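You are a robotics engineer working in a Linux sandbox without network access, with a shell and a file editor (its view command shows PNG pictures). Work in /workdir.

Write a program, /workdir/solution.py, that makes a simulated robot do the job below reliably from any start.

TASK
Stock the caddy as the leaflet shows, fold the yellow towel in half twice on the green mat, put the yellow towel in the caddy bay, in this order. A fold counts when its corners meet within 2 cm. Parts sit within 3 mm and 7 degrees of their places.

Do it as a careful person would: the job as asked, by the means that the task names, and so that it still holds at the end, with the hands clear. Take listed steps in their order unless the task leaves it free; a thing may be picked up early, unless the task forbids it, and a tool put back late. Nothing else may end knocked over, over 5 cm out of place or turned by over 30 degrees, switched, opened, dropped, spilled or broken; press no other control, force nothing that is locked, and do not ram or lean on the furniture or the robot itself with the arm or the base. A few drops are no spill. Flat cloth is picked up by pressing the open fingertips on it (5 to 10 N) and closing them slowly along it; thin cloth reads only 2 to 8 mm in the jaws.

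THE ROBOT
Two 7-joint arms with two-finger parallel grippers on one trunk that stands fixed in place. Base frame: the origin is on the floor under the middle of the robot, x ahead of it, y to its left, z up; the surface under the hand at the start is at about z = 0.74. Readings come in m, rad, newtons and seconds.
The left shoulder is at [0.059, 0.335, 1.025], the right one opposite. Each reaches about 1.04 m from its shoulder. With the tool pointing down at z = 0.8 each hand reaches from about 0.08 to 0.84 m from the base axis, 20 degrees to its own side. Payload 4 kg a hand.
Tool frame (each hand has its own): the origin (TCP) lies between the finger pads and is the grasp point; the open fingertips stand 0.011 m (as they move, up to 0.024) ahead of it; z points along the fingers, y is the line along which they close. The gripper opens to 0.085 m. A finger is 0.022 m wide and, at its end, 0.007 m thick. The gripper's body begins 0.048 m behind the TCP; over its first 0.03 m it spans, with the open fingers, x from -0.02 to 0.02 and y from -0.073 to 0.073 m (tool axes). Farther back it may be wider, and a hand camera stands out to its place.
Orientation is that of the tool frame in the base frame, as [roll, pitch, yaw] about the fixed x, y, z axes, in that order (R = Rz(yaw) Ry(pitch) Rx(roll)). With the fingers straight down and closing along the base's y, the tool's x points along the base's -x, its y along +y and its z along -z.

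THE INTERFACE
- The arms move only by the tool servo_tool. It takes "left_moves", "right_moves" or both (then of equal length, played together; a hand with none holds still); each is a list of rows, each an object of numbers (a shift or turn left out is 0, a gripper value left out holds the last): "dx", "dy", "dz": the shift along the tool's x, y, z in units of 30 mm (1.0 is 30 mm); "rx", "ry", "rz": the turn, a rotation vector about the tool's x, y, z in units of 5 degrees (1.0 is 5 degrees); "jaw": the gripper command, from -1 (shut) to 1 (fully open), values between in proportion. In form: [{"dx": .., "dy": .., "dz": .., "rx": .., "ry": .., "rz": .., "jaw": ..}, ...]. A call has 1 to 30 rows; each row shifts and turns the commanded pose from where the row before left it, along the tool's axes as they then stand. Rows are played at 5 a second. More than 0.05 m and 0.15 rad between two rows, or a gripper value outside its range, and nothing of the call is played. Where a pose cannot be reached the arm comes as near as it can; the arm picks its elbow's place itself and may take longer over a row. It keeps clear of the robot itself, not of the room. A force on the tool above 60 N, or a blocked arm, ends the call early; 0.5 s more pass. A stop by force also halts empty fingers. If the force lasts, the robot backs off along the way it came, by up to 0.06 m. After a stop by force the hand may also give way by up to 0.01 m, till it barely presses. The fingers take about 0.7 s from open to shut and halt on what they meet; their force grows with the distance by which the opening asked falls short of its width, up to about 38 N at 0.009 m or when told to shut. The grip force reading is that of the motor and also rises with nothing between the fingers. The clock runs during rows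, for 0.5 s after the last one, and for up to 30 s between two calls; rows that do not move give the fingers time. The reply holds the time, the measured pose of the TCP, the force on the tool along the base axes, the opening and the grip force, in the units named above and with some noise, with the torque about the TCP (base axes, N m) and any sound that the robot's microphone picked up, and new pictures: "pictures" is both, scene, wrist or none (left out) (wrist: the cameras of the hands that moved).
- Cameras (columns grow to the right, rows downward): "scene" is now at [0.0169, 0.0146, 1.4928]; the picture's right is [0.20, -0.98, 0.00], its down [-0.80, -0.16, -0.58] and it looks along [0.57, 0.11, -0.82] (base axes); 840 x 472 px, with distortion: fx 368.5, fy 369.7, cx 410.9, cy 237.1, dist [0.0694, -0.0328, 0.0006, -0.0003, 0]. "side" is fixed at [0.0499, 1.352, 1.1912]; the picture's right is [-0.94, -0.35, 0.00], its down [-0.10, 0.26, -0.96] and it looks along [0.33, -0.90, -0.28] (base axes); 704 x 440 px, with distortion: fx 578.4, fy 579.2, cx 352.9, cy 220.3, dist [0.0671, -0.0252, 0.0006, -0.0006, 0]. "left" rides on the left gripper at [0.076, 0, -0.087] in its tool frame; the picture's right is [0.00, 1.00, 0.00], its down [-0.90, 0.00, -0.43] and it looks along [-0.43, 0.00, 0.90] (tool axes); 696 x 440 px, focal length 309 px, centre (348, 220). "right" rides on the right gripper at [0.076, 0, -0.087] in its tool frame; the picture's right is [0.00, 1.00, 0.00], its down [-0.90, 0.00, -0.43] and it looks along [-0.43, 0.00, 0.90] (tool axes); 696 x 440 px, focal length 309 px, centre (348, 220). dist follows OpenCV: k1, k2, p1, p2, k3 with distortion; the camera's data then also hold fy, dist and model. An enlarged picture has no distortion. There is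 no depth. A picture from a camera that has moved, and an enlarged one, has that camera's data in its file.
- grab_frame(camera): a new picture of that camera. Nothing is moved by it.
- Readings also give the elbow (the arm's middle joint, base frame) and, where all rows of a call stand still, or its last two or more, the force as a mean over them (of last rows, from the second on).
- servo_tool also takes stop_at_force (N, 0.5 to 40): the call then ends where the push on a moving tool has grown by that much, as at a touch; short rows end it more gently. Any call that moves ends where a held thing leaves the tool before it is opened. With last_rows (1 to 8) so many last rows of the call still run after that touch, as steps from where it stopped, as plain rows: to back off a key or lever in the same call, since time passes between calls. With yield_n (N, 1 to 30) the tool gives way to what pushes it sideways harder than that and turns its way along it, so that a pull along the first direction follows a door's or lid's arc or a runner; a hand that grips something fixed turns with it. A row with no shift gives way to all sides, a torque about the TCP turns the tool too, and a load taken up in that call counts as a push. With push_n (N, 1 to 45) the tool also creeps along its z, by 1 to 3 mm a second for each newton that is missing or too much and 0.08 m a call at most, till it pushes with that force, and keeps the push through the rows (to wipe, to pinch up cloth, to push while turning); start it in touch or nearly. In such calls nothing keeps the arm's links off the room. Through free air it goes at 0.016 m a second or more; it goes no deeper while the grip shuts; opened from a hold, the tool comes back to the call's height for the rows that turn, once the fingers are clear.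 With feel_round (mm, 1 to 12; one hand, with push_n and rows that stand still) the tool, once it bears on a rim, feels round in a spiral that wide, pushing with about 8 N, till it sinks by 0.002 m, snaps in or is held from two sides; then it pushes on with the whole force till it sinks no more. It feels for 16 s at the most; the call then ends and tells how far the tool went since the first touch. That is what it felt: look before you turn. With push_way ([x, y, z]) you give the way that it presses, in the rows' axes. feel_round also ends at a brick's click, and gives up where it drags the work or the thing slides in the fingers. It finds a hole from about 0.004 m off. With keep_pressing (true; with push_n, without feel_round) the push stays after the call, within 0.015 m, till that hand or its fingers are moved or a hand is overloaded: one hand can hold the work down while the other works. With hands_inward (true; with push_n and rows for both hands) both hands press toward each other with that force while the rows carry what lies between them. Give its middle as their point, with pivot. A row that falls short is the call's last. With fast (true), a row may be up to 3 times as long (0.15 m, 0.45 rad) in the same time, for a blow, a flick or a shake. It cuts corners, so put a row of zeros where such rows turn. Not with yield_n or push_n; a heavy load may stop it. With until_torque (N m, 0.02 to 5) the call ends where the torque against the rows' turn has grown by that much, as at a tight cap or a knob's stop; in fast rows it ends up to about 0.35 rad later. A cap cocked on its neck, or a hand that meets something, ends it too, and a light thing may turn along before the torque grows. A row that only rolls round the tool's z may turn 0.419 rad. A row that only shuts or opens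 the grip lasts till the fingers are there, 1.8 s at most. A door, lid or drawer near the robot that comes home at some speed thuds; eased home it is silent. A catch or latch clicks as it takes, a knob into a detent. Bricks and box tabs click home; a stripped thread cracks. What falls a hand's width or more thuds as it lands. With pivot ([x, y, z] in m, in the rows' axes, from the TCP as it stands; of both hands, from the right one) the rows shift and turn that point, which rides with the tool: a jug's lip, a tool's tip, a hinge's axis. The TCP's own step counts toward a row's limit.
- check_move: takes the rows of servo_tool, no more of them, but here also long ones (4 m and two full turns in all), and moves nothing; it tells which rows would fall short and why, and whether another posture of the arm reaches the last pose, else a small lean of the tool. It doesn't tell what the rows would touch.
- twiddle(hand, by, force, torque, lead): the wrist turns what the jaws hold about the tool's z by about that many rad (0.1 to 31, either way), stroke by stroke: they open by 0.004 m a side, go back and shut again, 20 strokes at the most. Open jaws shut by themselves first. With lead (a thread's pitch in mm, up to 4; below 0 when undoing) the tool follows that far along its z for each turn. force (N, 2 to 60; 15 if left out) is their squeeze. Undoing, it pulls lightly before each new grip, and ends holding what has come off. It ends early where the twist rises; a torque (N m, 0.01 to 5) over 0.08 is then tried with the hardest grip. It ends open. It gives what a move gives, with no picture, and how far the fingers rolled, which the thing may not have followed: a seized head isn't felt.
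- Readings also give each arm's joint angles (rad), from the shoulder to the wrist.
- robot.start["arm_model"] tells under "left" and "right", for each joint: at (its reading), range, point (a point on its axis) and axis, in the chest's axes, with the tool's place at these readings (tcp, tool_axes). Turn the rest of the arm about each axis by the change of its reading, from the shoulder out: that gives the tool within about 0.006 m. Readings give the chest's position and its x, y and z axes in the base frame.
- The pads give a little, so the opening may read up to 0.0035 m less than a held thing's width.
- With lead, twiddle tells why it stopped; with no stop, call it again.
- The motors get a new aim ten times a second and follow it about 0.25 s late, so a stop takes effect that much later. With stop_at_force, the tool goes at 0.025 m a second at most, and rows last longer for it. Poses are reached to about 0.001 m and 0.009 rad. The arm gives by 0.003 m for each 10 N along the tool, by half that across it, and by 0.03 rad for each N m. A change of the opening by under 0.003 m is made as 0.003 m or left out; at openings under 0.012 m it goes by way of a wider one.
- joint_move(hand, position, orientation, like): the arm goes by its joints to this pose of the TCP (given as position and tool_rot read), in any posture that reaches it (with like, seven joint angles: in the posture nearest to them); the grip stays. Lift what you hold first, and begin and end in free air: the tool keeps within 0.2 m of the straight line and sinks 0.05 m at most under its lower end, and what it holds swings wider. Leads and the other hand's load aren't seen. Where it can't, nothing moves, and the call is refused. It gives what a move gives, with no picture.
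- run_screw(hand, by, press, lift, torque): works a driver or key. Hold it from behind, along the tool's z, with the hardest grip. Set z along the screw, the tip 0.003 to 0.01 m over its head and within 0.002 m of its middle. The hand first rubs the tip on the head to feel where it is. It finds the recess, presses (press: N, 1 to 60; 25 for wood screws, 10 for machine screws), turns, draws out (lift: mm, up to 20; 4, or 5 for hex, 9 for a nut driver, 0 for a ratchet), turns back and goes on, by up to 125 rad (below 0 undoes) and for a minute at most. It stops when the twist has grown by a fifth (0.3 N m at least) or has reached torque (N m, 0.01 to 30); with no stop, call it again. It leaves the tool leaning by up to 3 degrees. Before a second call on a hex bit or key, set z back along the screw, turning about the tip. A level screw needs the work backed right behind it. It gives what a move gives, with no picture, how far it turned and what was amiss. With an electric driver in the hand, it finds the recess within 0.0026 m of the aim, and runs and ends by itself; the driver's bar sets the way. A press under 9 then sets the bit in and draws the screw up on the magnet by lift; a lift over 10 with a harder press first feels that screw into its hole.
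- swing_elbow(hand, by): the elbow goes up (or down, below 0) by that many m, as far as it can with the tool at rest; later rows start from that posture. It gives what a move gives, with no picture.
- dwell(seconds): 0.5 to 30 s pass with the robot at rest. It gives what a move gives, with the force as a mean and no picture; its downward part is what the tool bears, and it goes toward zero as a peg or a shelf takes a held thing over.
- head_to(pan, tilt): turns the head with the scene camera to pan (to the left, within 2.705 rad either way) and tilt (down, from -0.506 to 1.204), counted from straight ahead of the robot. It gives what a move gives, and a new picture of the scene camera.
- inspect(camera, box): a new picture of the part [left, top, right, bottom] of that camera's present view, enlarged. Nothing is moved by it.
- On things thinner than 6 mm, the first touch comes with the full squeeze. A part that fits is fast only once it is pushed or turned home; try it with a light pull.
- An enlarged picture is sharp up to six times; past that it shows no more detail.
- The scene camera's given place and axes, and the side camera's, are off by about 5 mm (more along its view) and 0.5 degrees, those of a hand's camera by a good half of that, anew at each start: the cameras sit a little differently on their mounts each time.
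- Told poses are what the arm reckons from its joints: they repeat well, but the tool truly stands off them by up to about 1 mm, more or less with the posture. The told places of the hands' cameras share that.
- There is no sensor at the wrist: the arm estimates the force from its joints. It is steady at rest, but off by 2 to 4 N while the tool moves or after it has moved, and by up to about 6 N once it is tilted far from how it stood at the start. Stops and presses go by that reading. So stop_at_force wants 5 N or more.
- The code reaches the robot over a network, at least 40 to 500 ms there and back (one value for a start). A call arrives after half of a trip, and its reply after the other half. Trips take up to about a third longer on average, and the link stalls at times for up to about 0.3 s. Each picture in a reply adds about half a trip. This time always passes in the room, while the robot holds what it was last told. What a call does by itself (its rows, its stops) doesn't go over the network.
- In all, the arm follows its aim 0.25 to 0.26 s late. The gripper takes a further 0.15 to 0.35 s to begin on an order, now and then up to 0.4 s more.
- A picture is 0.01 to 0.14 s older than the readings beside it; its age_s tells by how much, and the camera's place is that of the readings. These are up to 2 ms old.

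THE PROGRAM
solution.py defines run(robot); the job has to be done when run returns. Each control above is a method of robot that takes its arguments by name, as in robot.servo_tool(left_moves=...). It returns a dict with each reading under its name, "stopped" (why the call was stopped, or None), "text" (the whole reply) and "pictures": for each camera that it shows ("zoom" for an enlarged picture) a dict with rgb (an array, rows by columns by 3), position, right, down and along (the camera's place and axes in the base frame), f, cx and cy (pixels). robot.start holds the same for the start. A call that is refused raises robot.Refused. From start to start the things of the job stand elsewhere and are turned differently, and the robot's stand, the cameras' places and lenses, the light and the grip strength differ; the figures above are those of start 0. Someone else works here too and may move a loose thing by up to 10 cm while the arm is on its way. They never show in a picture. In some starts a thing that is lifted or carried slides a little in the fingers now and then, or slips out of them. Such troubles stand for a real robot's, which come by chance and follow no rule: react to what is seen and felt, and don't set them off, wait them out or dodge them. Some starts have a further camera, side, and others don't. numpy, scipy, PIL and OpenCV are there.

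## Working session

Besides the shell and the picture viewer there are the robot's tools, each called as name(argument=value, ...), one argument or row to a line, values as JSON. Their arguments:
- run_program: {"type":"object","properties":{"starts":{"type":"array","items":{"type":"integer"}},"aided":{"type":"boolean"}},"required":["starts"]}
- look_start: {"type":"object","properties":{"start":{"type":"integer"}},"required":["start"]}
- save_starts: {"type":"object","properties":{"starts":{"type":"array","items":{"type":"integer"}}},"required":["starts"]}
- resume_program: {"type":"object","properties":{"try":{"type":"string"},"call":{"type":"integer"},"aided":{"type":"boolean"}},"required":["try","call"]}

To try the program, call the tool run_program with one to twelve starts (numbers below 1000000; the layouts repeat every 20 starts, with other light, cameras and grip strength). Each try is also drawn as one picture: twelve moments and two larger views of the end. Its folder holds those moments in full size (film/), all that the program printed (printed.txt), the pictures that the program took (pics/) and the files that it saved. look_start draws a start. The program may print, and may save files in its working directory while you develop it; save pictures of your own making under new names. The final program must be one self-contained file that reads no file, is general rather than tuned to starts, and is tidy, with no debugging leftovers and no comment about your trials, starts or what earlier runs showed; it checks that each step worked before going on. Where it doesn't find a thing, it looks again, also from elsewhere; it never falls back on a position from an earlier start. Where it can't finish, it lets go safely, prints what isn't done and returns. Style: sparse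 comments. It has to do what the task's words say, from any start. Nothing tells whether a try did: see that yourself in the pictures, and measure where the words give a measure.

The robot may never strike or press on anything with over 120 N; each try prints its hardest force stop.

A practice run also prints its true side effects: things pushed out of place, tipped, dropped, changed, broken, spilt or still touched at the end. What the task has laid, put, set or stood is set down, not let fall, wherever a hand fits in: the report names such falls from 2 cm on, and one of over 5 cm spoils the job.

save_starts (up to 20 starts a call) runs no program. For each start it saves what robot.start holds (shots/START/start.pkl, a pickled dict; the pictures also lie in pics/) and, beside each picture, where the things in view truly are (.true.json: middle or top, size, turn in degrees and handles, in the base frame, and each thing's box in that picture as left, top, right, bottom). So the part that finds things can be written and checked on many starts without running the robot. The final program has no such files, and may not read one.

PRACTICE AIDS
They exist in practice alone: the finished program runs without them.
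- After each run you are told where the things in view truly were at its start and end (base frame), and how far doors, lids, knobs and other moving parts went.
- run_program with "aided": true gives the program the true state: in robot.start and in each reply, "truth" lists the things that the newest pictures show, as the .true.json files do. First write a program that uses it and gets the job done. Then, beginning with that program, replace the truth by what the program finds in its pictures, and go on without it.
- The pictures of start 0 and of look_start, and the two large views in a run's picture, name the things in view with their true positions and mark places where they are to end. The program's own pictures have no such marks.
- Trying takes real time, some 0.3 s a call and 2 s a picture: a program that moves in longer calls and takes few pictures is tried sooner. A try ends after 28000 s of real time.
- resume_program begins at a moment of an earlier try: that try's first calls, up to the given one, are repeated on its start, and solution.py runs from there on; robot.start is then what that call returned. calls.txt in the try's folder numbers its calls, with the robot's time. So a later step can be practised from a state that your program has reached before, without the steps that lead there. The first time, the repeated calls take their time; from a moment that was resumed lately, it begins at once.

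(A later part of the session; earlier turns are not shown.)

```bash
cd /workdir; sed -n 380,730p src/towel.py
```

```text
            xy = cloth.lane(xy, out) if (0.009 if (xy - cloth.centre) @ self.laid > 0 else 0.016) < lack < 0.045 else None
            tried = [before for p, before in self.ironed if xy is not None and norm(p - xy) < 0.06]
            if xy is None or tried and lack > tried[-1] - 0.004 or len(tried) > 1:
                continue
            ways = [(way.cost + 0.1 * (h == "right"), h, way) for h in HANDS for way in Grip(xy + 0.026 * out, -out, 0.082).ways(h, posts) if abs(way.side) < 0.5]
            log("   lane", mm(lack), mm(xy - cloth.centre), out.round(1), len(ways), len(tried))
            if ways and (xy + 0.026 * out)[0] > self.mat[0] - MAT_HALF[0]:
                _, hand, way = min(ways, key=lambda w: w[0])
                self.iron(hand, way)
                done.append((xy, lack))
        self.ironed += done
        return bool(done)

    def flatten(self, cloth, folded):
        """One step toward a flat towel; a folded one is opened by the top layer at its open edge, which lies far."""
        self.flips += 1
        if folded == 2:
            return self.shake_out(cloth, True, X + Y)
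        if folded:
            ends = (np.linalg.norm(cloth.rim - corner, axis=1).argmin() for corner in facing(cloth.quad(), X)[:2])
            (_, grips, way), taut = self.pair_grips(cloth, *ends, lambda k: True), False
        else:
            grips, way, taut = self.choose_pair(cloth) if self.let_go_at else (None, None, False)
        if grips:
            drawing("it%02d" % self.round, self.view, cloth, [g.tip for g in grips.values()])
            self.spread(cloth, grips, way, taut, folded)
        else:
            self.shake_out(cloth, folded or self.round and self.dice.random() < 0.4)

    def unpinch(self, hands):
        """Opens with the fingertips pressed on, which strokes the ridge flat."""
        self.play({h: [{"jaw": 2 * w / MAX_OPEN - 1} for w in (0.012, 0.012, 0.012, 0.012, 0.02, 0.028, 0.036, 0.044, 0.044, 0.044)] for h in hands}, push_n=4)
        self.go({h: [(self.pos(h) + 0.03 * UP,)] for h in hands}, speed=0.1)

    def recover(self):
        """Puts down whatever the hands still hold and lifts them clear."""
        held = [h for h in HANDS if self.holds_cloth(h)]
        if held and max(self.fingertips(h)[2] for h in held) < MAT + 0.02:
            self.unpinch(held)
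        elif len(held) == 2:
            self.lay_out(Bar(self))
        elif held:
            self.make_room(held[0])
            self.trail(held[0])
        self.rise([h for h in HANDS if self.pos(h)[2] < 0.95] or HANDS)


def facing(quad, way):
    """The corners anticlockwise, beginning with the two on the side that faces this way."""
    return max((np.roll(quad, k, 0) for k in range(4)), key=lambda q: unit(q[0] + q[1] - q[2] - q[3]) @ way)


def bare(whole, top, xy, way, lanes, percentile):
    """By how much the top layer stays short of the outline this way."""
    return max(0.0, np.percentile([whole.reach(xy, way, [lane]) - top.reach(xy, way, [lane]) for lane in lanes], percentile))


class Folder(Spreader):
    """Folds the flat towel by lifting it along the fold line and laying the hanging halves down on each other."""

    def line_grips(self, quad):
        """Top grips at both ends of the line that halves the quad from side to side, closing across that line."""
        a, b, c, d = facing(quad, Y)
        ends = (a + b) / 2, (c + d) / 2
        swing, closing = wrap(np.pi / 2 - bearing(ends[0] - ends[1])), -left_of(unit(ends[0] - ends[1]))
        ways = [Grip(xy + 0.021 * unit(quad.mean(0) - xy) - 0.022 * closing, closing, 0.044).ways(h, self.posts(), swing) for h, xy in zip(HANDS, ends)]
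        grips, _ = best_pair(*ways)
        if not grips:
            raise Lost
        return grips

    def centre_grip(self, hand, grip, inset, inward, length=0.0, shift=0.0):
        """Moves a hovering grip to the middle of its edge; what the edge lacks of length is rucked up at its far end."""
        xy = grip.xy + grip.w / 2 * grip.closing
        cloth = self.close_look(hand, xy, 0.2)
        if not cloth.found:
            raise Lost
        edge = xy - inward * cloth.reach(xy, -inward, np.outer(np.linspace(-0.025, 0.025, 6), grip.closing))
        ahead, behind = (cloth.reach(edge, s * grip.closing, np.outer(np.linspace(0.012, 0.05, 8), inward)) for s in (1, -1))
        middle = edge + inset * inward + (ahead - behind + max(length - ahead - behind, 0) * grip.closing[0]) / 2 * grip.closing
        log("   centre", hand, "moved", mm([(middle - xy) @ grip.closing, (middle - xy) @ inward]), "edge", mm(ahead + behind))
        if abs((middle - xy) @ grip.closing) > 0.025 or norm(middle - xy) > 0.045:
            raise Lost
        grip.xy = middle + (shift - grip.w / 2) * grip.closing

    def pinch_line(self, grips):
        """A hand that stays empty tries again while the other holds on."""
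        empty = grips
        for _ in range(3):
            self.gather(empty)
            self.go({h: [(self.pos(h) + z / 1000 * UP, None, 0.0) for z in (1, 1.5, 2, 2.5, 3, 3.5, 4, 4)] for h in empty})
            log("   pinched line", [self.width(h) for h in grips])
            empty = {h: grip for h, grip in grips.items() if not self.holds_cloth(h)}
            if not empty:
                return
            self.unpinch(empty)
        if len(empty) < len(grips):
            self.unpinch(set(grips) - set(empty))
        raise Lost

    def first_fold(self, cloth):
        grips = self.line_grips(cloth.quad())
        layer_order(self, cloth)
        self.hover(grips)
        length = max(SIDES, key=lambda side: abs(side - norm(grips["left"].xy - grips["right"].xy) - 0.042))
        for h, s in zip(HANDS, (-1, 1)):
            self.centre_grip(h, grips[h], 0.021, s * left_of(grips[h].closing), length)
        aims(self, grips)
        self.pinch_line(grips)
        bar, drop = Bar(self), length / 2 - 0.017
        end = np.array([max(self.mat[0] - 0.125, 0.42), self.mat[1] - 0.036])
        # Turned so, the next fold line runs between the two arms.
        way = -heading(0.75 * bearing(end - 0.06 * X))
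        bar.go((bar.middle, drop + 0.03), speed=0.1)
        bar.lay(end, way, drop, 0.15, 0.008, bearing(-left_of(way)), sink=0.035)
        self.let_go({h: way for h in HANDS}, 0.016, 0.025)
        gaps(self, "fold1", -way, left_of(-way), True)

    def scatter(self, corner, u, v):
        """How far apart the layers' corners show, at a corner of the outline whose sides face u and v."""
        way = unit(u + v)
        whole, top = self.layers("left", self.view, corner - 0.03 * way)
        tips = [whole.farthest(unit(way + k * (u - v))) for k in (0.35, 0, -0.35)]
        inset = sum(a * bare(whole, top, tips[1], a, np.outer(np.linspace(0.02, 0.05, 7), -b), 70) for a, b in ((u, v), (v, u)))
        points = np.array(tips + [min(top.farthest(way) + 0.002 * way, tips[1] - inset, key=lambda p: p @ way) + 0.002 * way])
        log("   scatter", mm(np.linalg.norm(points[:, None] - points, axis=-1).max()), "top", mm((points[3] - tips[1]) @ np.c_[u, v]), "tips", mm(norm(tips[0] - tips[2])), "tip", mm((tips[1] - corner) @ np.c_[u, v]))
        return max(np.linalg.norm(points[:, None] - points, axis=-1).max(), norm(corner - tips[1]) - 0.005)

    def is_halved(self, cloth):
        a, b, c, d = facing(cloth.quad(), X)
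        out, slack = unit(a + b - c - d), self.slack()
        return all(self.scatter(p, out, unit(p - q)) < 0.0135 + slack for p, q in ((a, b), (b, a)))

    def is_quartered(self, cloth, limit):
        """The corners lie far and to the left; where the upper half hides the lower one's, the outline is too deep or too wide."""
        a, b, c, d = facing(cloth.quad(), Y)
        out, side = unit(a + b - c - d), unit(a + d - b - c)
        if cloth.box()[0] < 0.14 or cloth.box()[1] > 0.2:
            return False
        span = lambda way, lanes: sum(cloth.reach(cloth.centre, s * way, lanes) for s in (1, -1))
        lanes = np.linspace(0.04, 0.06, 5)
        flare = span(side, np.outer(lanes, out)) - span(side, np.outer(lanes, -out))
        excess = span(out, np.outer(lanes, side)) - self.depth - 0.005
        log("   square", mm(cloth.box()), "flare", mm(flare), "excess", mm(excess), "near", mm(span(out, np.outer(lanes, -side)) - self.depth - 0.005))
        return max(self.scatter(a, out, side), flare + 0.003, 2 * abs(excess)) < limit + self.slack()

    def ruck(self, grip, start, end):
        """With the right hand's near fingertip standing on the cloth, the far one moves the top layer from one opening to another."""
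        level = self.pos("right") - grip.heeled(start, 0, 0)[0]
        widths = np.linspace(start, end, max(1, int(abs(end - start) / 0.0035)) + 1)[1:]
        self.go({"right": [(grip.heeled(w, 0, 0)[0] + level, None, w) for w in widths] + [(None,)]}, push_n=7)

    def pinch_beneath(self, grips, far, out):
        """The right hand draws the top layer back from the open edge, and the left one pinches the strip that this bares."""
        left, right, along = grips["left"], grips["right"], left_of(out)

        def edge_and_strip():
            whole, top = self.layers("left", view, far - 0.02 * out, along)
            lanes = np.outer(np.linspace(-0.01, 0.01, 5), along)
            return whole.reach(far - 0.04 * out, out, lanes) - 0.04, bare(whole, top, far - 0.04 * out, out, lanes, 50)

        self.go({"left": [(left.pose()[0] + 0.03 * UP,)], "right": [(right.pose()[0] + 0.009 * UP,)]}, speed=0.1)
        self.go({"right": [(None,)] * 5}, push_n=7)
        view, drawn, most = self.look("left"), 0.0, right.w - 0.018
        first, strip = now, _ = edge_and_strip()
        log("   edge", mm([first, strip]))
        while drawn < most - 0.003 and (V["bare"] + first - now - drawn > 0.002 or strip < 0.005):
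            more = min(max(V["bare"] + first - now - drawn, 0.006), most - drawn)
            self.ruck(right, right.w - drawn, right.w - drawn - more)
            drawn, (now, strip) = drawn + more, edge_and_strip()
            log("   edge", mm([now, strip, drawn]), mm(self.pos("right") - right.pose()[0]), self.force("right"), self.width("right"))
        zoom(self, "left", "zh%02d_1" % self.round)
        zoom(self, "right", "zh%02d_1r" % self.round, (0, 0, 696, 440))
        gaps(self, "drawn", out, along, True)
        left.xy = far + (now + 0.011 - V["bite"]) * out - left.w / 2 * along
        self.gather({"left": left})
        self.go({"left": [(self.pos("left") + z / 1000 * UP, None, 0.0) for z in (1, 1.5, 2, 2.5, 3, 3.5, 4, 4)]})
        zoom(self, "left", "zh%02d_3" % self.round, (0, 0, 696, 440))
        log("   width", self.width("left"))
        self.ruck(right, right.w - drawn, right.w)
        self.move("right", self.pos("right") + 0.03 * UP, speed=0.1)
        if not self.holds_cloth("left"):
            self.unpinch(["left"])
            raise Lost

    def second_fold(self, cloth):
        """A pinch takes one layer alone; with the lower one held, the top one rides on it."""
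        a, b, c, d = facing(cloth.quad(), X)
        out = unit(a + b - c - d)
        along, posts = left_of(out), self.posts()

        def middle(xy, way):
            ahead, behind = (cloth.reach(xy, s * along, np.outer(np.linspace(0.012, 0.05, 8), -way)) for s in (1, -1))
            xy = xy + (ahead - behind) / 2 * along
            return xy + way * cloth.reach(xy, way, np.outer(np.linspace(-0.008, 0.008, 3), along)), ahead + behind

        def across(xy):
            return Grip(xy - 0.022 * along, along, 0.044)

        (far, length), (near, _) = middle((a + b) / 2, out), middle((c + d) / 2, -out)
        # Carrying draws the upper half back, so it is left a little longer.
        far, hold = far - V["over"] * along, np.clip(norm(far - near) - 0.1, 0.054, 0.068)
        lefts = [g for g in across(far + 0.004 * out).ways("left", posts) if g.side * heading(g.yaw) @ out > 0.04]
        rights = Grip(near + hold * out, -out, min(hold - 0.012, 0.05)).ways("right", posts)
        grips = best_pair(lefts, rights, 0.03)[0] or best_pair(lefts, rights, 0.02)[0]
        right = grips and best_pair([grips["left"]], across(near + V["inset"] * out).ways("right", posts), 0.03)[0]
        if not right:
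            log("NO GRIPS")
            raise Lost
        right = right["right"]
        log("   strip", [(round(g.yaw, 2), g.side) for g in (*grips.values(), right)])
        self.hover(grips)
        aims(self, grips)
        self.pinch_beneath(grips, far, out)
        gaps(self, "back", out, along, True)
        p, R = right.pose()
        self.go({"right": [(at(near - 0.035 * out, p[2] + 0.04),), (p + at(-0.05 * out, 0.05), R, right.w), (p + 0.05 * UP,)]}, speed=0.12)
        self.centre_grip("right", right, V["inset"], out, shift=-V["over"])
        self.pinch_line({"right": right})
        zoom(self, "right", "zh%02d_c" % self.round, (0, 0, 696, 440))
        gaps(self, "both", out, along, True)
        self.depth = length / 2
        bar, drop = Bar(self), self.depth - 0.017
        angle = bar.angle - bearing(out)
        bar.go((bar.middle, drop + 0.03), speed=0.1)
        log("   widths", [self.width(h) for h in HANDS])
        gaps(self, "hanging", out, along, True)
        bar.lay(np.array([bar.middle[0] + 0.01, self.mat[1] - 0.14]), -Y, drop, V["graze"], 0.011, angle, sink=V["sink"])
        gaps(self, "laid", Y, X, True)
        self.let_go({h: -Y for h in HANDS}, 0.016, V["sweep"])
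        gaps(self, "fold2", Y, X, True)

    def pat(self, cloth):
        """Presses down the loose corners of the folded towel."""
        spot = cloth.farthest(X + Y)
        if spot is None:
            return
        spot, posts = spot - 0.014 * (X + Y), self.posts()
        ways = [way for closing in ring(8)[:4] for way in Grip(spot - 0.008 * closing, closing, 0.016).ways("left", posts) if abs(way.side) < 0.35]
        log("   pat", len(ways))
        if ways:
            p, R = min(ways, key=lambda way: way.cost).pose()
            if self.fly("left", p + 0.05 * UP, R, 0.016):
                self.move("left", p + 0.014 * UP, speed=0.08)
                self.go({"left": [(None,)] * 8}, push_n=8)
                self.move("left", p + 0.06 * UP, speed=0.08)
        gaps(self, "patted", Y, X, True)

    def clamp(self, grips, lift=12, dip=0.004):
        """The inner fingertip holds the layers down while the outer one ploughs in under their edge."""
        self.go({h: [g.heeled(g.w, z, dip) for z in (0.025, 0.009)] for h, g in grips.items()}, speed=0.1)
        self.go({h: [(*g.heeled(g.w, 0.009, dip), g.w)] * 5 for h, g in grips.items()}, push_n=6)
        rest = {h: self.pos(h)[2] - g.heeled(g.w, 0, dip)[0][2] for h, g in grips.items()}
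        paths = {h: [(*g.heeled(w, rest[h], dip * min(1, 0.35 + w / 0.06)), w) for w in np.linspace(g.w, 0.014, 8)[1:]] for h, g in grips.items()}
        self.go(paths, push_n=6)
        log("   rest", [(round(1000 * rest[h], 1), round(1000 * (self.pos(h)[2] - g.heeled(0.014, 0, 0.58 * dip)[0][2]), 1), round(self.force(h)[2], 1)) for h, g in grips.items()])
        steps = ((0, 0.5), (2, 1), (4, 1.5), (4, 1.5), (4, 2), (4, 2), (4, lift / 2), (4, lift))
        self.go({h: [(self.pos(h) + at(k * g.closing, z) / 1000, None, 0.0) for k, z in steps] for h, g in grips.items()})
        self.check_hold(grips)

    def take_square(self, cloth):
        """Grips the folded towel near both ends of its closed edge, which faces the caddy."""
        quad, lanes = cloth.quad(), np.linspace(-0.01, 0.01, 3)
        k = np.argmin((quad + np.roll(quad, -1, 0))[:, 1])
        along = unit(quad[(k + 1) % 4] - quad[k])
        inward = left_of(along)
        front = cloth.centre - (cloth.reach(cloth.centre, -inward, np.outer(lanes, along)) - 0.025) * inward

        def toe(cloth, hand):
            side = along if hand == "left" else -along
            xy = front + side * (cloth.reach(front, side, np.outer(lanes, inward)) - 0.02)
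            return xy - inward * (cloth.reach(xy, -inward, np.outer(0.7 * lanes, along)) + 0.007)

        ways = [[g for g in Grip(toe(cloth, h), inward, 0.034, 0.22).ways(h, self.posts()) if abs(roll(h, placed(self.caddy, BAY - 0.06), g.yaw)) < 2.65] for h in HANDS]
        grips = best_pair(*ways, 0.03)[0] or best_pair(*ways, 0.015)[0]
        if not grips:
            raise Lost
        log("   take", [(round(g.yaw, 2), g.side) for g in grips.values()])
        self.hover(grips)
        for h, grip in grips.items():
            close = self.cloth_in(self.look(h), Plan(cloth.centre, 0.14, 0.001, MAT + 0.006))
            if not close.found or norm(toe(close, h) - grip.xy) > 0.02:
                raise Lost
            log("   toe moved", mm([(toe(close, h) - grip.xy) @ inward, (toe(close, h) - grip.xy) @ along]))
            grip.xy = toe(close, h)
        self.clamp(grips, 4, 0.0055)

    def carry(self, cloth):
        """Draws the folded towel over the caddy's wall into the bay; its tail never hangs free, which would shift the layers."""
        self.pat(cloth)
        self.sight_caddy("left")
        self.take_square(self.survey_towel(self.mat))
        gaps(self, "clamped", Y, X, True)
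        zoom(self, "left", "zc%02d" % self.round)
        bar = Bar(self)
        stops = [(placed(self.caddy, BAY + (-0.002, y)), height) for y, height in ((0.19, 0.045), (0.14, 0.072), (0.09, 0.075), (0.0, 0.055), (-0.055, 0.016))]
        bar.go(*stops[:3], angle=self.caddy[2], speed=0.07)
        gaps(self, "over", Y, X, True)
        bar.go(*stops[3:], speed=0.07)
        gaps(self, "down", Y, X, True)
        self.let_go({h: -left_of(heading(self.caddy[2])) for h in HANDS}, 0.02, 0.0)
        gaps(self, "released", Y, X, True)
        self.pat(self.look_in_bay())

    def lies_in_bay(self, cloth):
        drawing("it%02db" % self.round, self.view, cloth)
        gaps(self, "in bay", Y, X)
        return (np.abs(local(self.caddy, cloth.rim) - BAY) < BAY_HALF + 0.004).all() and self.is_quartered(cloth, 0.019)

    def slack(self):
        return min(0.001 * max(self.unfoldings - 2, 0), 0.005)

    def is_flat(self, cloth):
        short, stray = cloth.flaws()
        ease = min(0.0005 * max(self.flips - 4, 0), 0.003)
        return cloth.area > (0.985 - 3 * ease) * AREA and short.max() < 0.0095 + ease and stray < 0.013 + ease

    def next_step(self, cloth):
        """Takes the towel on the mat one step further from what it looks like now."""
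        width, length = cloth.box()
        if self.folds == 1 and not (0.145 < width < 0.19 and 0.285 < length < 0.36):
            self.folds = 0
        self.tries += 1
        if self.tries < 4 and (self.is_flat, self.is_halved, lambda c: self.is_quartered(c, 0.017))[self.folds](cloth):
            (self.first_fold, self.second_fold, self.carry)[self.folds](cloth)
            self.folds, self.flips, self.tries = min(self.folds + 1, 2), 0, self.tries * (self.folds == 2)
            return
        folds, self.folds, self.tries = self.folds, 0, 0
        self.unfoldings += folds > 0
        if folds or cloth.area < 0.92 * AREA or not self.smooth(cloth):
            self.flatten(cloth, folds)

    def fold(self):
        self.dice, self.let_go_at, self.laid, self.ironed, self.green = np.random.default_rng(0), [], X, [], None
        self.folds = self.flips = self.tries = self.unfoldings = 0
        for self.round in range(ROUNDS):
            try:
                cloth = self.survey_towel(self.mat)
                if cloth.area > 0.1 * AREA and (np.abs(cloth.centre - self.mat) < MAT_HALF + 0.02).all():
                    if progress(self, cloth):
                        return
                    self.next_step(cloth)
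                    continue
                cloth = self.find_towel()
                if self.folds == 2 and self.lies_in_bay(cloth):
                    return
                self.unfoldings, self.folds, self.tries = self.unfoldings + (self.folds > 0), 0, 0
                self.fetch(cloth)
            except Lost:
                self.recover()
        raise Unfinished("the towel would not fold")
```

```bash
cd /workdir; cat src/see.py src/cloth.py; sed -n 80,211p exp/dbg.py; cat exp/y2.py
```

```text
class Plan:
    """A level grid of points round a centre; rows run along x and columns along y."""

    def __init__(self, centre, half, step, z):
        self.n = 2 * int(half / step) + 1
        self.step, self.z = step, z
        self.origin = np.asarray(centre[:2], float) - step * (self.n // 2)
        i, j = np.mgrid[:self.n, :self.n]
        self.points = np.dstack([self.origin[0] + step * i, self.origin[1] + step * j, np.full(i.shape, z)])

    def xy(self, cols_rows):
        return self.origin + self.step * np.asarray(cols_rows, float)[..., ::-1]

    def cell(self, xy):
        return ((np.asarray(xy, float)[..., :2] - self.origin) / self.step)[..., ::-1]

    def fill(self, polygon):
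        mask = np.zeros((self.n, self.n), np.uint8)
        cv2.fillPoly(mask, [np.round(16 * self.cell(polygon)).astype(np.int32)], 1, shift=4)
        return mask > 0


def disc(r):
    return cv2.getStructuringElement(cv2.MORPH_ELLIPSE, (2 * r + 1, 2 * r + 1))


def opened(mask, r):
    return cv2.morphologyEx(mask.astype(np.uint8), cv2.MORPH_OPEN, disc(r)) > 0


def closed(mask, r):
    return cv2.morphologyEx(mask.astype(np.uint8), cv2.MORPH_CLOSE, disc(r)) > 0


def grown(mask, r):
    return (cv2.dilate if r > 0 else cv2.erode)(mask.astype(np.uint8), disc(abs(r))) > 0


def largest(mask):
    labels, n = ndimage.label(mask)
    return labels == 1 + np.argmax(np.bincount(labels.ravel())[1:]) if n else mask


def outline(mask):
    contours = cv2.findContours(mask.astype(np.uint8), cv2.RETR_EXTERNAL, cv2.CHAIN_APPROX_NONE)[0]
    return max(contours, key=len)[:, 0].astype(float)


def chroma(rgb, blur=1.0):
    """Log ratios red over green and green over blue, and the brightness."""
    f = cv2.GaussianBlur(rgb.astype(np.float32), (0, 0), blur) + 4
    return np.log(f[..., 0] / f[..., 1]), np.log(f[..., 1] / f[..., 2]), f.mean(-1)


MAT_HALF = np.array([0.22, 0.21])
SIDES = np.array([0.298, 0.326])
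AREA = 0.295 * 0.32


def left_of(v):
    return np.array([-v[1], v[0]])


def find_mat(view):
    """The middle of the green mat, and how well it matches."""
    plan = Plan((0.55, 0.2), 0.55, 0.004, MAT)
    rg, _, light = chroma(view.sample(plan.points), 0.6)
    green = np.clip((0.1 - rg) / 0.08, 0, 1) * (light > 15)
    offset = np.abs(Plan((0, 0), 0.26, plan.step, 0).points[..., :2]) - MAT_HALF
    inner, outer = ((offset.max(-1) // 0.03 == k).astype(np.float32) for k in (-1, 0))
    score = cv2.filter2D(green, -1, inner / inner.sum() - outer / outer.sum(), borderType=cv2.BORDER_CONSTANT)
    return plan.points.reshape(-1, 3)[score.argmax(), :2], float(score.max())


def mat_colour(view, mat, like=None):
    """The mat's colour in this picture; like is its colour in a picture that showed all of it."""
    rg, gb, light = chroma(view.sample(Plan(mat, 0.19, 0.004, MAT).points), 0.5)
    seen = np.stack([rg, gb], -1)[light > 15]
    green = seen[seen[:, 0] < np.percentile(seen[:, 0], 10) + 0.06] if like is None else seen[(np.abs(seen - like) < (0.13, 0.25)).all(1)]
    return np.median(green, 0) if like is None or len(green) > 100 else like


def yellow(view, plan, mat, green, within):
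    rgb = view.sample(plan.points)
    rg, gb, _ = chroma(rgb)
    rg, gb = rg - green[0], gb - green[1]
    on_mat = (np.abs(plan.points[..., :2] - mat) < MAT_HALF - 0.015).all(-1)
    mask = (gb > 0.42) & (rg > 0.12) & (rg < 0.65) | on_mat & (rg > 0.18) & (gb > 0.15)
    # The towel's shadow has its hue too, but little of its glow.
    glow = cv2.GaussianBlur(rgb[..., 0].astype(np.float32) - rgb[..., 2], (0, 0), 1.0)
    mask &= glow > 0.25 * np.median(glow[mask]) if mask.any() else False
    return ndimage.binary_fill_holes(largest(closed(opened(mask, 2), 2) & within))


def seams(rgb):
    """How strongly a thin line or a sharp step shows at each pixel."""
    light = np.log(rgb[..., :2].astype(np.float32).mean(-1) + 8)
    grid, best = np.mgrid[-14:15, -14:15].T, 0
    for angle in np.arange(16) * np.pi / 16:
        u, v = grid @ heading(angle) / 7, grid @ left_of(heading(angle)) / 1.4
        bell = np.exp(-(u * u + v * v) / 2)
        line, step = (cv2.filter2D(light, -1, k / np.abs(k).sum()) for k in (bell * (v * v - np.average(v * v, weights=bell)), bell * v))
        best = np.maximum(best, np.hypot(1.3 * line, 0.7 * step))
    return best


def top_layer(view, cloth):
    """The largest part of the cloth that no edge of a layer crosses."""
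    strength = view.sample(cloth.plan.points, seams(view.rgb))
    strength /= np.median(strength[cloth.depth > min(0.004, cloth.depth.max() / 2)])
    labels, _ = ndimage.label(strength > 2)
    free = cloth.mask & ~np.isin(labels, labels[strength > 3.5])
    return Cloth(grown(largest(grown(free, -10)), 15), cloth.plan)


class Cloth:
    """The outline of a mask on a level plan, anticlockwise in steps of 2 mm."""

    def __init__(self, mask, plan):
        self.mask, self.plan = mask, plan
        self.area = self.mask.sum() * plan.step ** 2
        self.found = self.area > 0.0006
        if not self.found:
            return
        self.depth = ndimage.distance_transform_edt(self.mask) * plan.step
        rim = ndimage.gaussian_filter1d(plan.xy(outline(self.mask)), 1.5, axis=0, mode="wrap")
        if np.sum(rim[:, 0] * np.roll(rim[:, 1], -1) - rim[:, 1] * np.roll(rim[:, 0], -1)) < 0:
            rim = rim[::-1]
        run = np.r_[0, np.cumsum(np.linalg.norm(np.diff(rim, axis=0), axis=1))]
        self.rim = np.c_[tuple(np.interp(np.arange(0, run[-1], 0.002), run, c) for c in rim.T)]
        self.centre = plan.points[self.mask][:, :2].mean(0)

    def inside(self, xy):
        c = self.plan.cell(xy)
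        return ndimage.map_coordinates(self.depth, [c[..., 1], c[..., 0]], order=1)

    def bend(self, k):
        """The left turn of the outline at each point, between chords of k points."""
        a, b = self.rim - np.roll(self.rim, k, 0), np.roll(self.rim, -k, 0) - self.rim
        return np.arctan2(a[:, 0] * b[:, 1] - a[:, 1] * b[:, 0], (a * b).sum(1))

    def tips(self):
        """Points that stick out: index on the outline, and how much each is like a free corner."""
        near, mid, far = self.bend(6), self.bend(14), self.bend(30)
        both = near + mid
        peaks = np.flatnonzero((both == ndimage.maximum_filter1d(both, 21, mode="wrap")) & (both > 0.7))
        odd = ((near - 1.4) ** 2 + (mid - 1.5) ** 2 + (far - 1.55) ** 2) / 0.35 ** 2
        return [(i, float(np.exp(-odd[i] / 2))) for i in peaks]

    def inward(self, i):
        n = len(self.rim)
        return left_of(unit(self.rim[(i + 14) % n] - self.rim[i - 14]))

    def stray(self, i, j):
        """How far the outline from i on to j strays from a straight line."""
        part = np.roll(self.rim, -i, 0)[:(j - i) % len(self.rim) + 1]
        return float(np.abs((part - part[0]) @ left_of(unit(part[-1] - part[0]))).max())

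    def farthest(self, way, near=None, reach=1.0):
        """The point of the outline that lies farthest this way, within reach of near; None if there is none."""
        rim = self.rim[np.linalg.norm(self.rim - (self.centre if near is None else near), axis=1) < reach] if self.found else []
        return rim[np.argmax(rim @ way)] if len(rim) else None

    def edge_before(self, xy, inward):
        """Where a fingertip that slides inward through xy first meets the cloth."""
        along, aside = (self.rim - xy) @ inward, (self.rim - xy) @ left_of(inward)
        lane = (np.abs(aside) < 0.011) & (along > -0.04) & (along < 0.02)
        return xy + inward * (along[lane].min() if lane.any() else -0.008)

    def foothold(self, corner, closing, w):
        """The point nearest to the corner at which both fingertips rest on cloth."""
        grid = corner + np.mgrid[-0.07:0.07:0.002, -0.07:0.07:0.002].reshape(2, -1).T
        tips = np.array([s * (w / 2 + 0.003) * closing + t * left_of(closing) for s in (-1, 1) for t in (-0.007, 0.007)])
        lack = np.maximum(0.003 - self.inside(grid[:, None] + tips), 0).sum(1)
        return grid[np.argmin(np.linalg.norm(grid - corner, axis=1) + 12 * lack)]

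    def legs(self, i):
        """Where the straight stretches of the outline on both sides of point i end."""
        n = len(self.rim)
        reach = [max(k for k in range(5, min(155, n // 2), 5) if k == 5 or self.stray(*(i, (i + s * k) % n)[::s]) < 0.007) for s in (1, -1)]
        return (i + reach[0]) % n, (i - reach[1]) % n

    def quad(self):
        """The corners, anticlockwise, of the four straight lines along the middle parts of the outline's sides."""
        angle = np.radians(cv2.minAreaRect(self.rim.astype(np.float32))[2])
        ends = [np.argmax(self.rim @ heading(angle + np.pi / 4 + k * np.pi / 2)) for k in range(4)]
        lines = []
        for i, j in zip(np.roll(ends, 1), ends):
            n = max((j - i) % len(self.rim), 5)
            vx, vy, x, y = cv2.fitLine(np.roll(self.rim, -i, 0)[n // 8:n - n // 8].astype(np.float32), cv2.DIST_L1, 0, 1e-4, 1e-4).ravel()
            lines.append(np.cross((x, y, 1), (x + vx, y + vy, 1)))
        corners = np.cross(lines, np.roll(lines, -1, 0))
        return corners[:, :2] / (corners[:, 2:] + 1e-12)

    def flaws(self):
        """How far the outline stays short of each of these corners, and how far it strays from the lines at most."""
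        quad = self.quad()
        stray = max(abs(cv2.pointPolygonTest(quad.astype(np.float32), tuple(map(float, p)), True)) for p in self.rim)
        return np.linalg.norm(self.rim - quad[:, None], axis=-1).min(1), stray

    def reach(self, xy, way, lanes):
        """How far the cloth reaches this way from xy, as the median over lanes given by their shifts from xy."""
        found = []
        for shift in lanes:
            d = self.rim - xy - shift
            found += [(d @ way)[np.abs(d @ left_of(way)) < 0.002].max(initial=-1)]
        return float(np.median(found))

    def box(self):
        """The sides of the smallest rectangle round it, short one first."""
        return np.sort(cv2.minAreaRect(self.rim.astype(np.float32))[1])

    def frame(self, way):
        """The corners of the flat towel's rectangle that fits the outline best; where it could slide, it overhangs toward way."""
        base, half, best = np.radians(cv2.minAreaRect(self.rim.astype(np.float32))[2]), SIDES / 2 + 0.001, (-np.inf,)
        for angle in base + np.radians(np.add.outer((0, 90), np.arange(-10, 10.1, 0.5)).ravel()):
            axes = np.array([heading(angle), left_of(heading(angle))])
            q = self.rim @ axes.T
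            low, high = np.percentile(q, (5, 95), axis=0)
            for share in itertools.product((0, 0.5, 1), repeat=2):
                middle = low + half + np.array(share) * (high - low - 2 * half)
                off = (np.abs(q - middle) - half).max(1)
                score = np.mean(np.exp(-(off / 0.004) ** 2) - 30 * np.maximum(off - 0.003, 0)) + 0.1 * np.tanh((middle @ axes - self.centre) @ way / 0.008)
                if score > best[0]:
                    best = score, (middle + half * [(1, 1), (-1, 1), (-1, -1), (1, -1)]) @ axes
        return best[1]

    def lacks(self, way):
        """For each corner of that rectangle: how far the outline stays short of it, where, and in which direction."""
        nearest = [(corner, self.rim[np.linalg.norm(self.rim - corner, axis=1).argmin()]) for corner in self.frame(way)]
        return [(norm(corner - xy) * (self.inside(corner[None])[0] < 0.001), xy, unit(corner - xy)) for corner, xy in nearest]

    def lane(self, xy, out):
        """Where a stroke that runs out near xy crosses the outline, moved aside until it starts well within the cloth."""
        for shift in sorted(np.arange(-0.03, 0.031, 0.002), key=abs):
            start = xy + shift * left_of(out) - 0.04 * out
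            if self.inside(start - np.outer((0, 0.02), out)).min() > 0.016:
                return start + out * self.reach(start, out, np.outer(np.linspace(-0.004, 0.004, 3), left_of(out)))
                d = local(pose, np.array(t["centre"][:2])) - HOLES[:, :2]
                i = np.argmin(np.linalg.norm(d, axis=1))
                log("TRUE", t["name"][:12], i, mm(d[i]), t["foot_top_z"][0], t["tilt"], t["yaw"] if "spark" in t["name"] else "")


ROUNDS = 40


def nearest_corner(b, p):
    t = towel(b)
    if not t:
        return None
    d = np.array(t["own_corners"])[:, :len(p)] - p
    i = int(np.argmin(np.linalg.norm(d, axis=1)))
    return i, mm(d[i])


def hanging(b):
    b.note(b.robot.grab_frame(camera="scene"))
    t = towel(b)
    if t:
        log("   hanging", mm(np.array(t["own_corners"]) - [0, 0, MAT]))


def aims(b, grips):
    t = towel(b)
    if t:
        c = np.array(t["own_corners"])[:, :2]
        log("   aims", {h: [(mm((p - g.xy - g.w / 2 * g.closing) @ g.closing), mm((p - g.xy) @ left_of(g.closing))) for p in c] for h, g in grips.items()}, [(round(g.yaw, 2), g.side) for g in grips.values()])


def gaps(b, tag, way, side, fresh=False):
    if fresh:
        b.note(b.robot.grab_frame(camera="scene"))
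    t = towel(b)
    if not t:
        return log("   gaps", tag, "no truth")
    c = np.array(t["own_corners"])
    d = np.linalg.norm(c[:, None] - c, axis=-1)
    q = np.c_[c[:, :2] @ way, c[:, :2] @ side, c[:, 2] - MAT]
    if d.max() < 0.1:
        o = getattr(b, "order", None) or np.argsort(q[:, 2])
        log("   gaps", tag, "max", mm(d.max()), "xy", mm(np.linalg.norm(q[:, None, :2] - q[:, :2], axis=-1).max()), [mm(q[i] - q[o[1]] * [1, 1, 0]) for i in o])
    else:
        pairs = min((((0, 1), (2, 3)), ((0, 3), (1, 2))), key=lambda p: d[p[0]] + d[p[1]])
        pairs = [sorted(p, key=lambda i: q[i, 2]) for p in sorted(pairs, key=lambda p: -q[p[0], 1])]
        log("   gaps", tag, [((int(i), int(j)), mm(q[j] - q[i])) for i, j in pairs])


def zoom(b, h, name, box=(98, 60, 598, 380)):
    r = b.note(b.robot.inspect(camera=h, box=list(box)))
    cv2.imwrite(name + ".jpg", r["pictures"]["zoom"]["rgb"][:, :, ::-1])


def corner_zoom(b, cloth, name=None, way=(1, 1)):
    import pickle
    px = b.view.project(at(cloth.farthest(unit(way)) - 0.025 * np.array(way), MAT + 0.005))
    x, y = int(np.clip(px[0], 60, 630)), int(np.clip(px[1], 40, 400))
    r = b.note(b.robot.inspect(camera="left", box=[x - 58, y - 37, x + 58, y + 37]))
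    v = View(r["pictures"]["zoom"]).corrected(b.mount["left"])
    name = name or "cz%02d" % b.round
    pickle.dump((r["pictures"]["zoom"], b.mount["left"], towel(b) and towel(b)["own_corners"]), open(name + ".pkl", "wb"))
    cv2.imwrite(name + ".jpg", v.rgb[:, :, ::-1])


def true_gap(b, folds):
    c = np.array(towel(b)["own_corners"])[:, :2]
    d = np.linalg.norm(c[:, None] - c, axis=-1)
    return d.max() if folds == 2 else min(max(d[0, 1], d[2, 3]), max(d[0, 3], d[1, 2]))


def state(b, tag, cloth=None):
    """Per true corner: where it is, how far it is drawn in from the outline's ideal corner, and its height."""
    cloth = cloth or b.survey_towel(b.mat)
    t = towel(b)
    quad, (short, stray) = cloth.quad(), cloth.flaws()
    out = []
    for k in np.argsort([wrap(bearing(q - cloth.centre)) for q in quad]):
        q = quad[k]
        name = "nf"[int(q[0] > cloth.centre[0])] + "rl"[int(q[1] > cloth.centre[1])]
        if t:
            c = np.array(t["own_corners"])
            i = np.argmin(np.linalg.norm(c[:, :2] - q, axis=1))
            out.append("%s%d r%d z%d s%d" % (name, i, mm(norm(c[i, :2] - q)), mm(c[i, 2] - MAT), mm(min(short[k], 1))))
    log("  *", tag, "%.2f" % (cloth.area / AREA), mm(cloth.box()), "stray", mm(stray), " | ".join(out))
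    return cloth


def corner_pics(b, tag, cloth):
    ims = []
    for q in sorted(cloth.quad(), key=lambda q: wrap(bearing(q - cloth.centre))):
        px = b.view.project(at(q + 0.02 * unit(cloth.centre - q), MAT))
        x, y = int(np.clip(px[0], 60, 630)), int(np.clip(px[1], 40, 400))
        ims.append(cv2.resize(b.robot.inspect(camera="left", box=[x - 58, y - 37, x + 58, y + 37])["pictures"]["zoom"]["rgb"][:, :, ::-1], (420, 268), interpolation=cv2.INTER_AREA))
    cv2.imwrite(tag + ".jpg", np.hstack(ims))


LIMIT = 520


def progress(b, cloth):
    short, stray = cloth.flaws()
    t = towel(b) or {"lies_open": None, "own_corners": [0]}
    log("===", b.round, b.state["clock"], "folds", b.folds, "area %.2f" % (cloth.area / AREA), "box", mm(cloth.box()), "short", mm(np.minimum(short, 1)), "stray", mm(stray), t["lies_open"], mm(t["own_corners"]))
    drawing("it%02d" % b.round, b.view, cloth)
    if cloth.area > 0.9 * AREA:
        state(b, "", cloth)
    if b.folds:
        gaps(b, "now", Y, X)
    return b.round and b.state["clock"] > LIMIT + 80 * b.folds


def layer_picture(b, view, whole, top):
    a = view.sample(whole.plan.points)[:, :, ::-1].copy()
    for c, colour in ((whole, (0, 0, 255)), (top, (255, 0, 0))):
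        if c and c.found:
            for p in c.rim:
                cv2.circle(a, tuple(map(int, whole.plan.cell(p))), 1, colour, -1)
    b.shots = getattr(b, "shots", 0) + 1
    cv2.imwrite("ly%02d_%02d.jpg" % (b.round, b.shots), a[::-1, ::-1])


V = dict(bare=0.012, bite=0.006, inset=0.016, graze=0.12, sink=0.035, sweep=0.0, over=0.0025)


def layer_order(b, cloth):
    t = towel(b)
    if t:
        c = np.array(t["own_corners"])[:, :2]
        a_, b_, c_, d_ = facing(cloth.quad(), Y)
        b.order = [int(np.argmin(np.linalg.norm(c - q, axis=1))) for q in (d_, c_, b_, a_)]
        log("   order", b.order)


LIMIT = 760
_in_bay = Folder.lies_in_bay


def lies_in_bay(self, cloth):
    ok = _in_bay(self, cloth)
    log("VERDICT", ok, self.state["clock"])
    return ok and self.state["clock"] > 620


Folder.lies_in_bay = lies_in_bay
```

```bash
cd /workdir; ls -lt exp | head -40; for r in 076 078 083 084 085 086 087 088 089 090 091 092; do echo "#### $r: $(ls -d runs/${r}_* | wc -l) starts"; grep -h "gaps fold2\|gaps laid" runs/${r}_*/log.txt | grep fold2 | cut -c1-120 | head -14; done
```

```text
total 296
-rw-r--r-- 1 agent agent   228 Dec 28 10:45 y2.py
-rw-r--r-- 1 agent agent  8348 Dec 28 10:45 dbg.py
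-rw-r--r-- 1 agent agent  1009 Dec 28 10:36 y1.py
-rw-r--r-- 1 agent agent   744 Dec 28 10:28 x1.py
-rw-r--r-- 1 agent agent  2043 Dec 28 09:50 r4.py
-rw-r--r-- 1 agent agent  2103 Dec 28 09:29 s6.py
-rw-r--r-- 1 agent agent   586 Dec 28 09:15 r2.py
-rw-r--r-- 1 agent agent   571 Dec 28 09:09 s5.py
-rw-r--r-- 1 agent agent   556 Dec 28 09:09 points.json
-rw-r--r-- 1 agent agent  3319 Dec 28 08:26 g1.py
-rw-r--r-- 1 agent agent   109 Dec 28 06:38 s4.py
-rw-r--r-- 1 agent agent  2746 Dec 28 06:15 s3.py
-rw-r--r-- 1 agent agent  1826 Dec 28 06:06 s2.py
-rw-r--r-- 1 agent agent  1245 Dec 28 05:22 res2.py
-rw-r--r-- 1 agent agent   353 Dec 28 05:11 s1.py
-rw-r--r-- 1 agent agent   929 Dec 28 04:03 q3.py
-rw-r--r-- 1 agent agent  1365 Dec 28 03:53 q2.py
-rw-r--r-- 1 agent agent  1268 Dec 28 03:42 q1.py
-rw-r--r-- 1 agent agent   841 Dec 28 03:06 p1.py
-rw-r--r-- 1 agent agent   670 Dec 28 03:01 p2.py
-rw-r--r-- 1 agent agent  1408 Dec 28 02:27 i5.py
-rw-r--r-- 1 agent agent   724 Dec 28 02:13 i4.py
-rw-r--r-- 1 agent agent  1101 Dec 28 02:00 i3.py
-rw-r--r-- 1 agent agent  1356 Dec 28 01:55 i2.py
-rw-r--r-- 1 agent agent  2221 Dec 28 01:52 i1.py
-rw-r--r-- 1 agent agent  2190 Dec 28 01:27 w3.py
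-rw-r--r-- 1 agent agent  2209 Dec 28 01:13 w2.py
-rw-r--r-- 1 agent agent  1147 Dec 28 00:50 w1.py
-rw-r--r-- 1 agent agent   746 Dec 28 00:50 res.py
-rw-r--r-- 1 agent agent   853 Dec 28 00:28 r3.py
-rw-r--r-- 1 agent agent   215 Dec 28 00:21 v8.py
-rw-r--r-- 1 agent agent  3867 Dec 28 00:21 carry.py
-rw-r--r-- 1 agent agent  2789 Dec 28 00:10 v7.py
-rw-r--r-- 1 agent agent  2731 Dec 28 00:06 v6.py
-rw-r--r-- 1 agent agent  2700 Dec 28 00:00 v5.py
-rw-r--r-- 1 agent agent  1630 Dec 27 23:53 v4.py
-rw-r--r-- 1 agent agent  2329 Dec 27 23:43 v3.py
-rw-r--r-- 1 agent agent   432 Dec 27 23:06 v2.py
-rw-r--r-- 1 agent agent   755 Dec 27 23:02 v1.py
#### 076: 12 starts
   gaps fold2 max 30 [(0, [0, 0, 1]), (1, [-4, -28, 1]), (3, [7, -2, 11]), (2, [1, -23, 12])]
   gaps fold2 max 32 [(1, [0, 0, 9]), (3, [13, 21, 9]), (0, [3, 0, 11]), (2, [3, 31, 15])]
   gaps fold2 max 19 [(1, [0, 0, 9]), (3, [-3, 15, 20]), (2, [0, 1, 24]), (0, [2, 3, 27])]
   gaps fold2 max 42 [(0, [0, 0, 1]), (2, [-31, -15, 1]), (3, [-23, -35, 5]), (1, [-2, -1, 9])]
   gaps fold2 max 35 [(0, [0, 0, 1]), (3, [-1, 27, 1]), (2, [0, 29, 9]), (1, [6, -2, 19])]
   gaps fold2 max 29 [(1, [0, 0, 4]), (3, [1, 7, 19]), (0, [4, -5, 21]), (2, [8, 2, 32])]
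   gaps fold2 max 37 [(0, [0, 0, 2]), (1, [4, 6, 3]), (2, [9, -26, 5]), (3, [16, -29, 7])]
   gaps fold2 max 33 [(2, [0, 0, 1]), (0, [-26, -11, 3]), (1, [-14, -12, 5]), (3, [3, 5, 5])]
   gaps fold2 max 37 [(1, [0, 0, 1]), (2, [-3, 29, 2]), (3, [-2, 27, 3]), (0, [-4, -7, 8])]
   gaps fold2 max 27 [(3, [0, 0, 1]), (0, [4, -4, 2]), (1, [14, -22, 8]), (2, [6, -9, 20])]
#### 078: 12 starts
   gaps fold2 max 18 [(1, [0, 0, 4]), (3, [6, -14, 5]), (0, [-4, 0, 7]), (2, [-1, -3, 18])]
   gaps fold2 [((0, 3), [-2, -26, 3]), ((1, 2), [-15, -9, 11])]
   gaps fold2 [((0, 1), [7, -10, 10]), ((2, 3), [31, -35, 0])]
   gaps fold2 max 16 [(1, [0, 0, 1]), (0, [-5, 0, 5]), (3, [0, -1, 6]), (2, [1, -2, 17])]
   gaps fold2 max 46 [(1, [0, 0, 1]), (2, [-20, -21, 1]), (3, [-14, -3, 1]), (0, [-20, 23, 14])]
   gaps fold2 [((1, 2), [-15, 8, 3]), ((0, 3), [-2, 12, 0])]
   gaps fold2 max 34 [(2, [0, 0, 1]), (1, [7, -14, 9]), (3, [-2, -16, 10]), (0, [-6, -29, 17])]
   gaps fold2 max 19 [(2, [0, 0, 1]), (3, [-6, -3, 4]), (0, [-1, -2, 6]), (1, [1, -9, 18])]
   gaps fold2 max 26 [(0, [0, 0, 8]), (3, [14, -4, 9]), (2, [4, -24, 16]), (1, [5, -9, 18])]
   gaps fold2 max 43 [(1, [0, 0, 1]), (0, [-25, -6, 10]), (3, [-17, -23, 15]), (2, [-31, -26, 16])]
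   gaps fold2 [((2, 3), [-2, -18, 8]), ((0, 1), [0, 6, 0])]
   gaps fold2 max 70 [(1, [0, 0, 1]), (2, [-31, -2, 3]), (3, [-31, -13, 5]), (0, [-50, -48, 10])]
#### 083: 1 starts
   gaps fold2 max 93 [(3, [0, 0, 3]), (0, [6, 1, 4]), (1, [-82, 31, 5]), (2, [-79, 30, 12])]
#### 084: 1 starts
   gaps fold2 max 50 [(1, [0, 0, 4]), (0, [13, -8, 7]), (3, [44, -24, 7]), (2, [12, -2, 8])]
#### 085: 1 starts
   gaps fold2 [((3, 0), [13, 6, 10]), ((2, 1), [-26, 30, 3])]
#### 086: 1 starts
   gaps fold2 max 38 [(0, [0, 0, 1]), (1, [13, -9, 3]), (2, [34, -16, 4]), (3, [33, -16, 11])]
#### 087: 1 starts
   gaps fold2 [((0, 1), [-11, 1, 1]), ((2, 3), [1, 16, 0])]
#### 088: 1 starts
#### 089: 1 starts
   gaps fold2 max 18 [(1, [0, 0, 2]), (2, [-1, 3, 4]), (0, [-4, 16, 8]), (3, [-2, 14, 8])]
#### 090: 1 starts
#### 091: 1 starts
   gaps fold2 max 17 [(1, [0, 0, 2]), (2, [-3, 6, 2]), (0, [9, 10, 8]), (3, [5, 15, 9])]
#### 092: 12 starts
   gaps fold2 max 16 [(3, [0, 0, 1]), (1, [0, -16, 3]), (2, [-3, -13, 4]), (0, [-7, -4, 7])]
   gaps fold2 max 21 [(2, [0, 0, 1]), (0, [13, -4, 4]), (1, [0, 0, 4]), (3, [7, -11, 18])]
   gaps fold2 max 14 [(3, [0, 0, 1]), (0, [4, 1, 2]), (2, [7, -4, 12]), (1, [4, -2, 13])]
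   gaps fold2 max 21 [(0, [0, 0, 1]), (3, [-3, 4, 9]), (2, [1, 2, 11]), (1, [-9, -1, 20])]
   gaps fold2 [((3, 2), [2, 8, 8]), ((0, 1), [18, -98, 3])]
```

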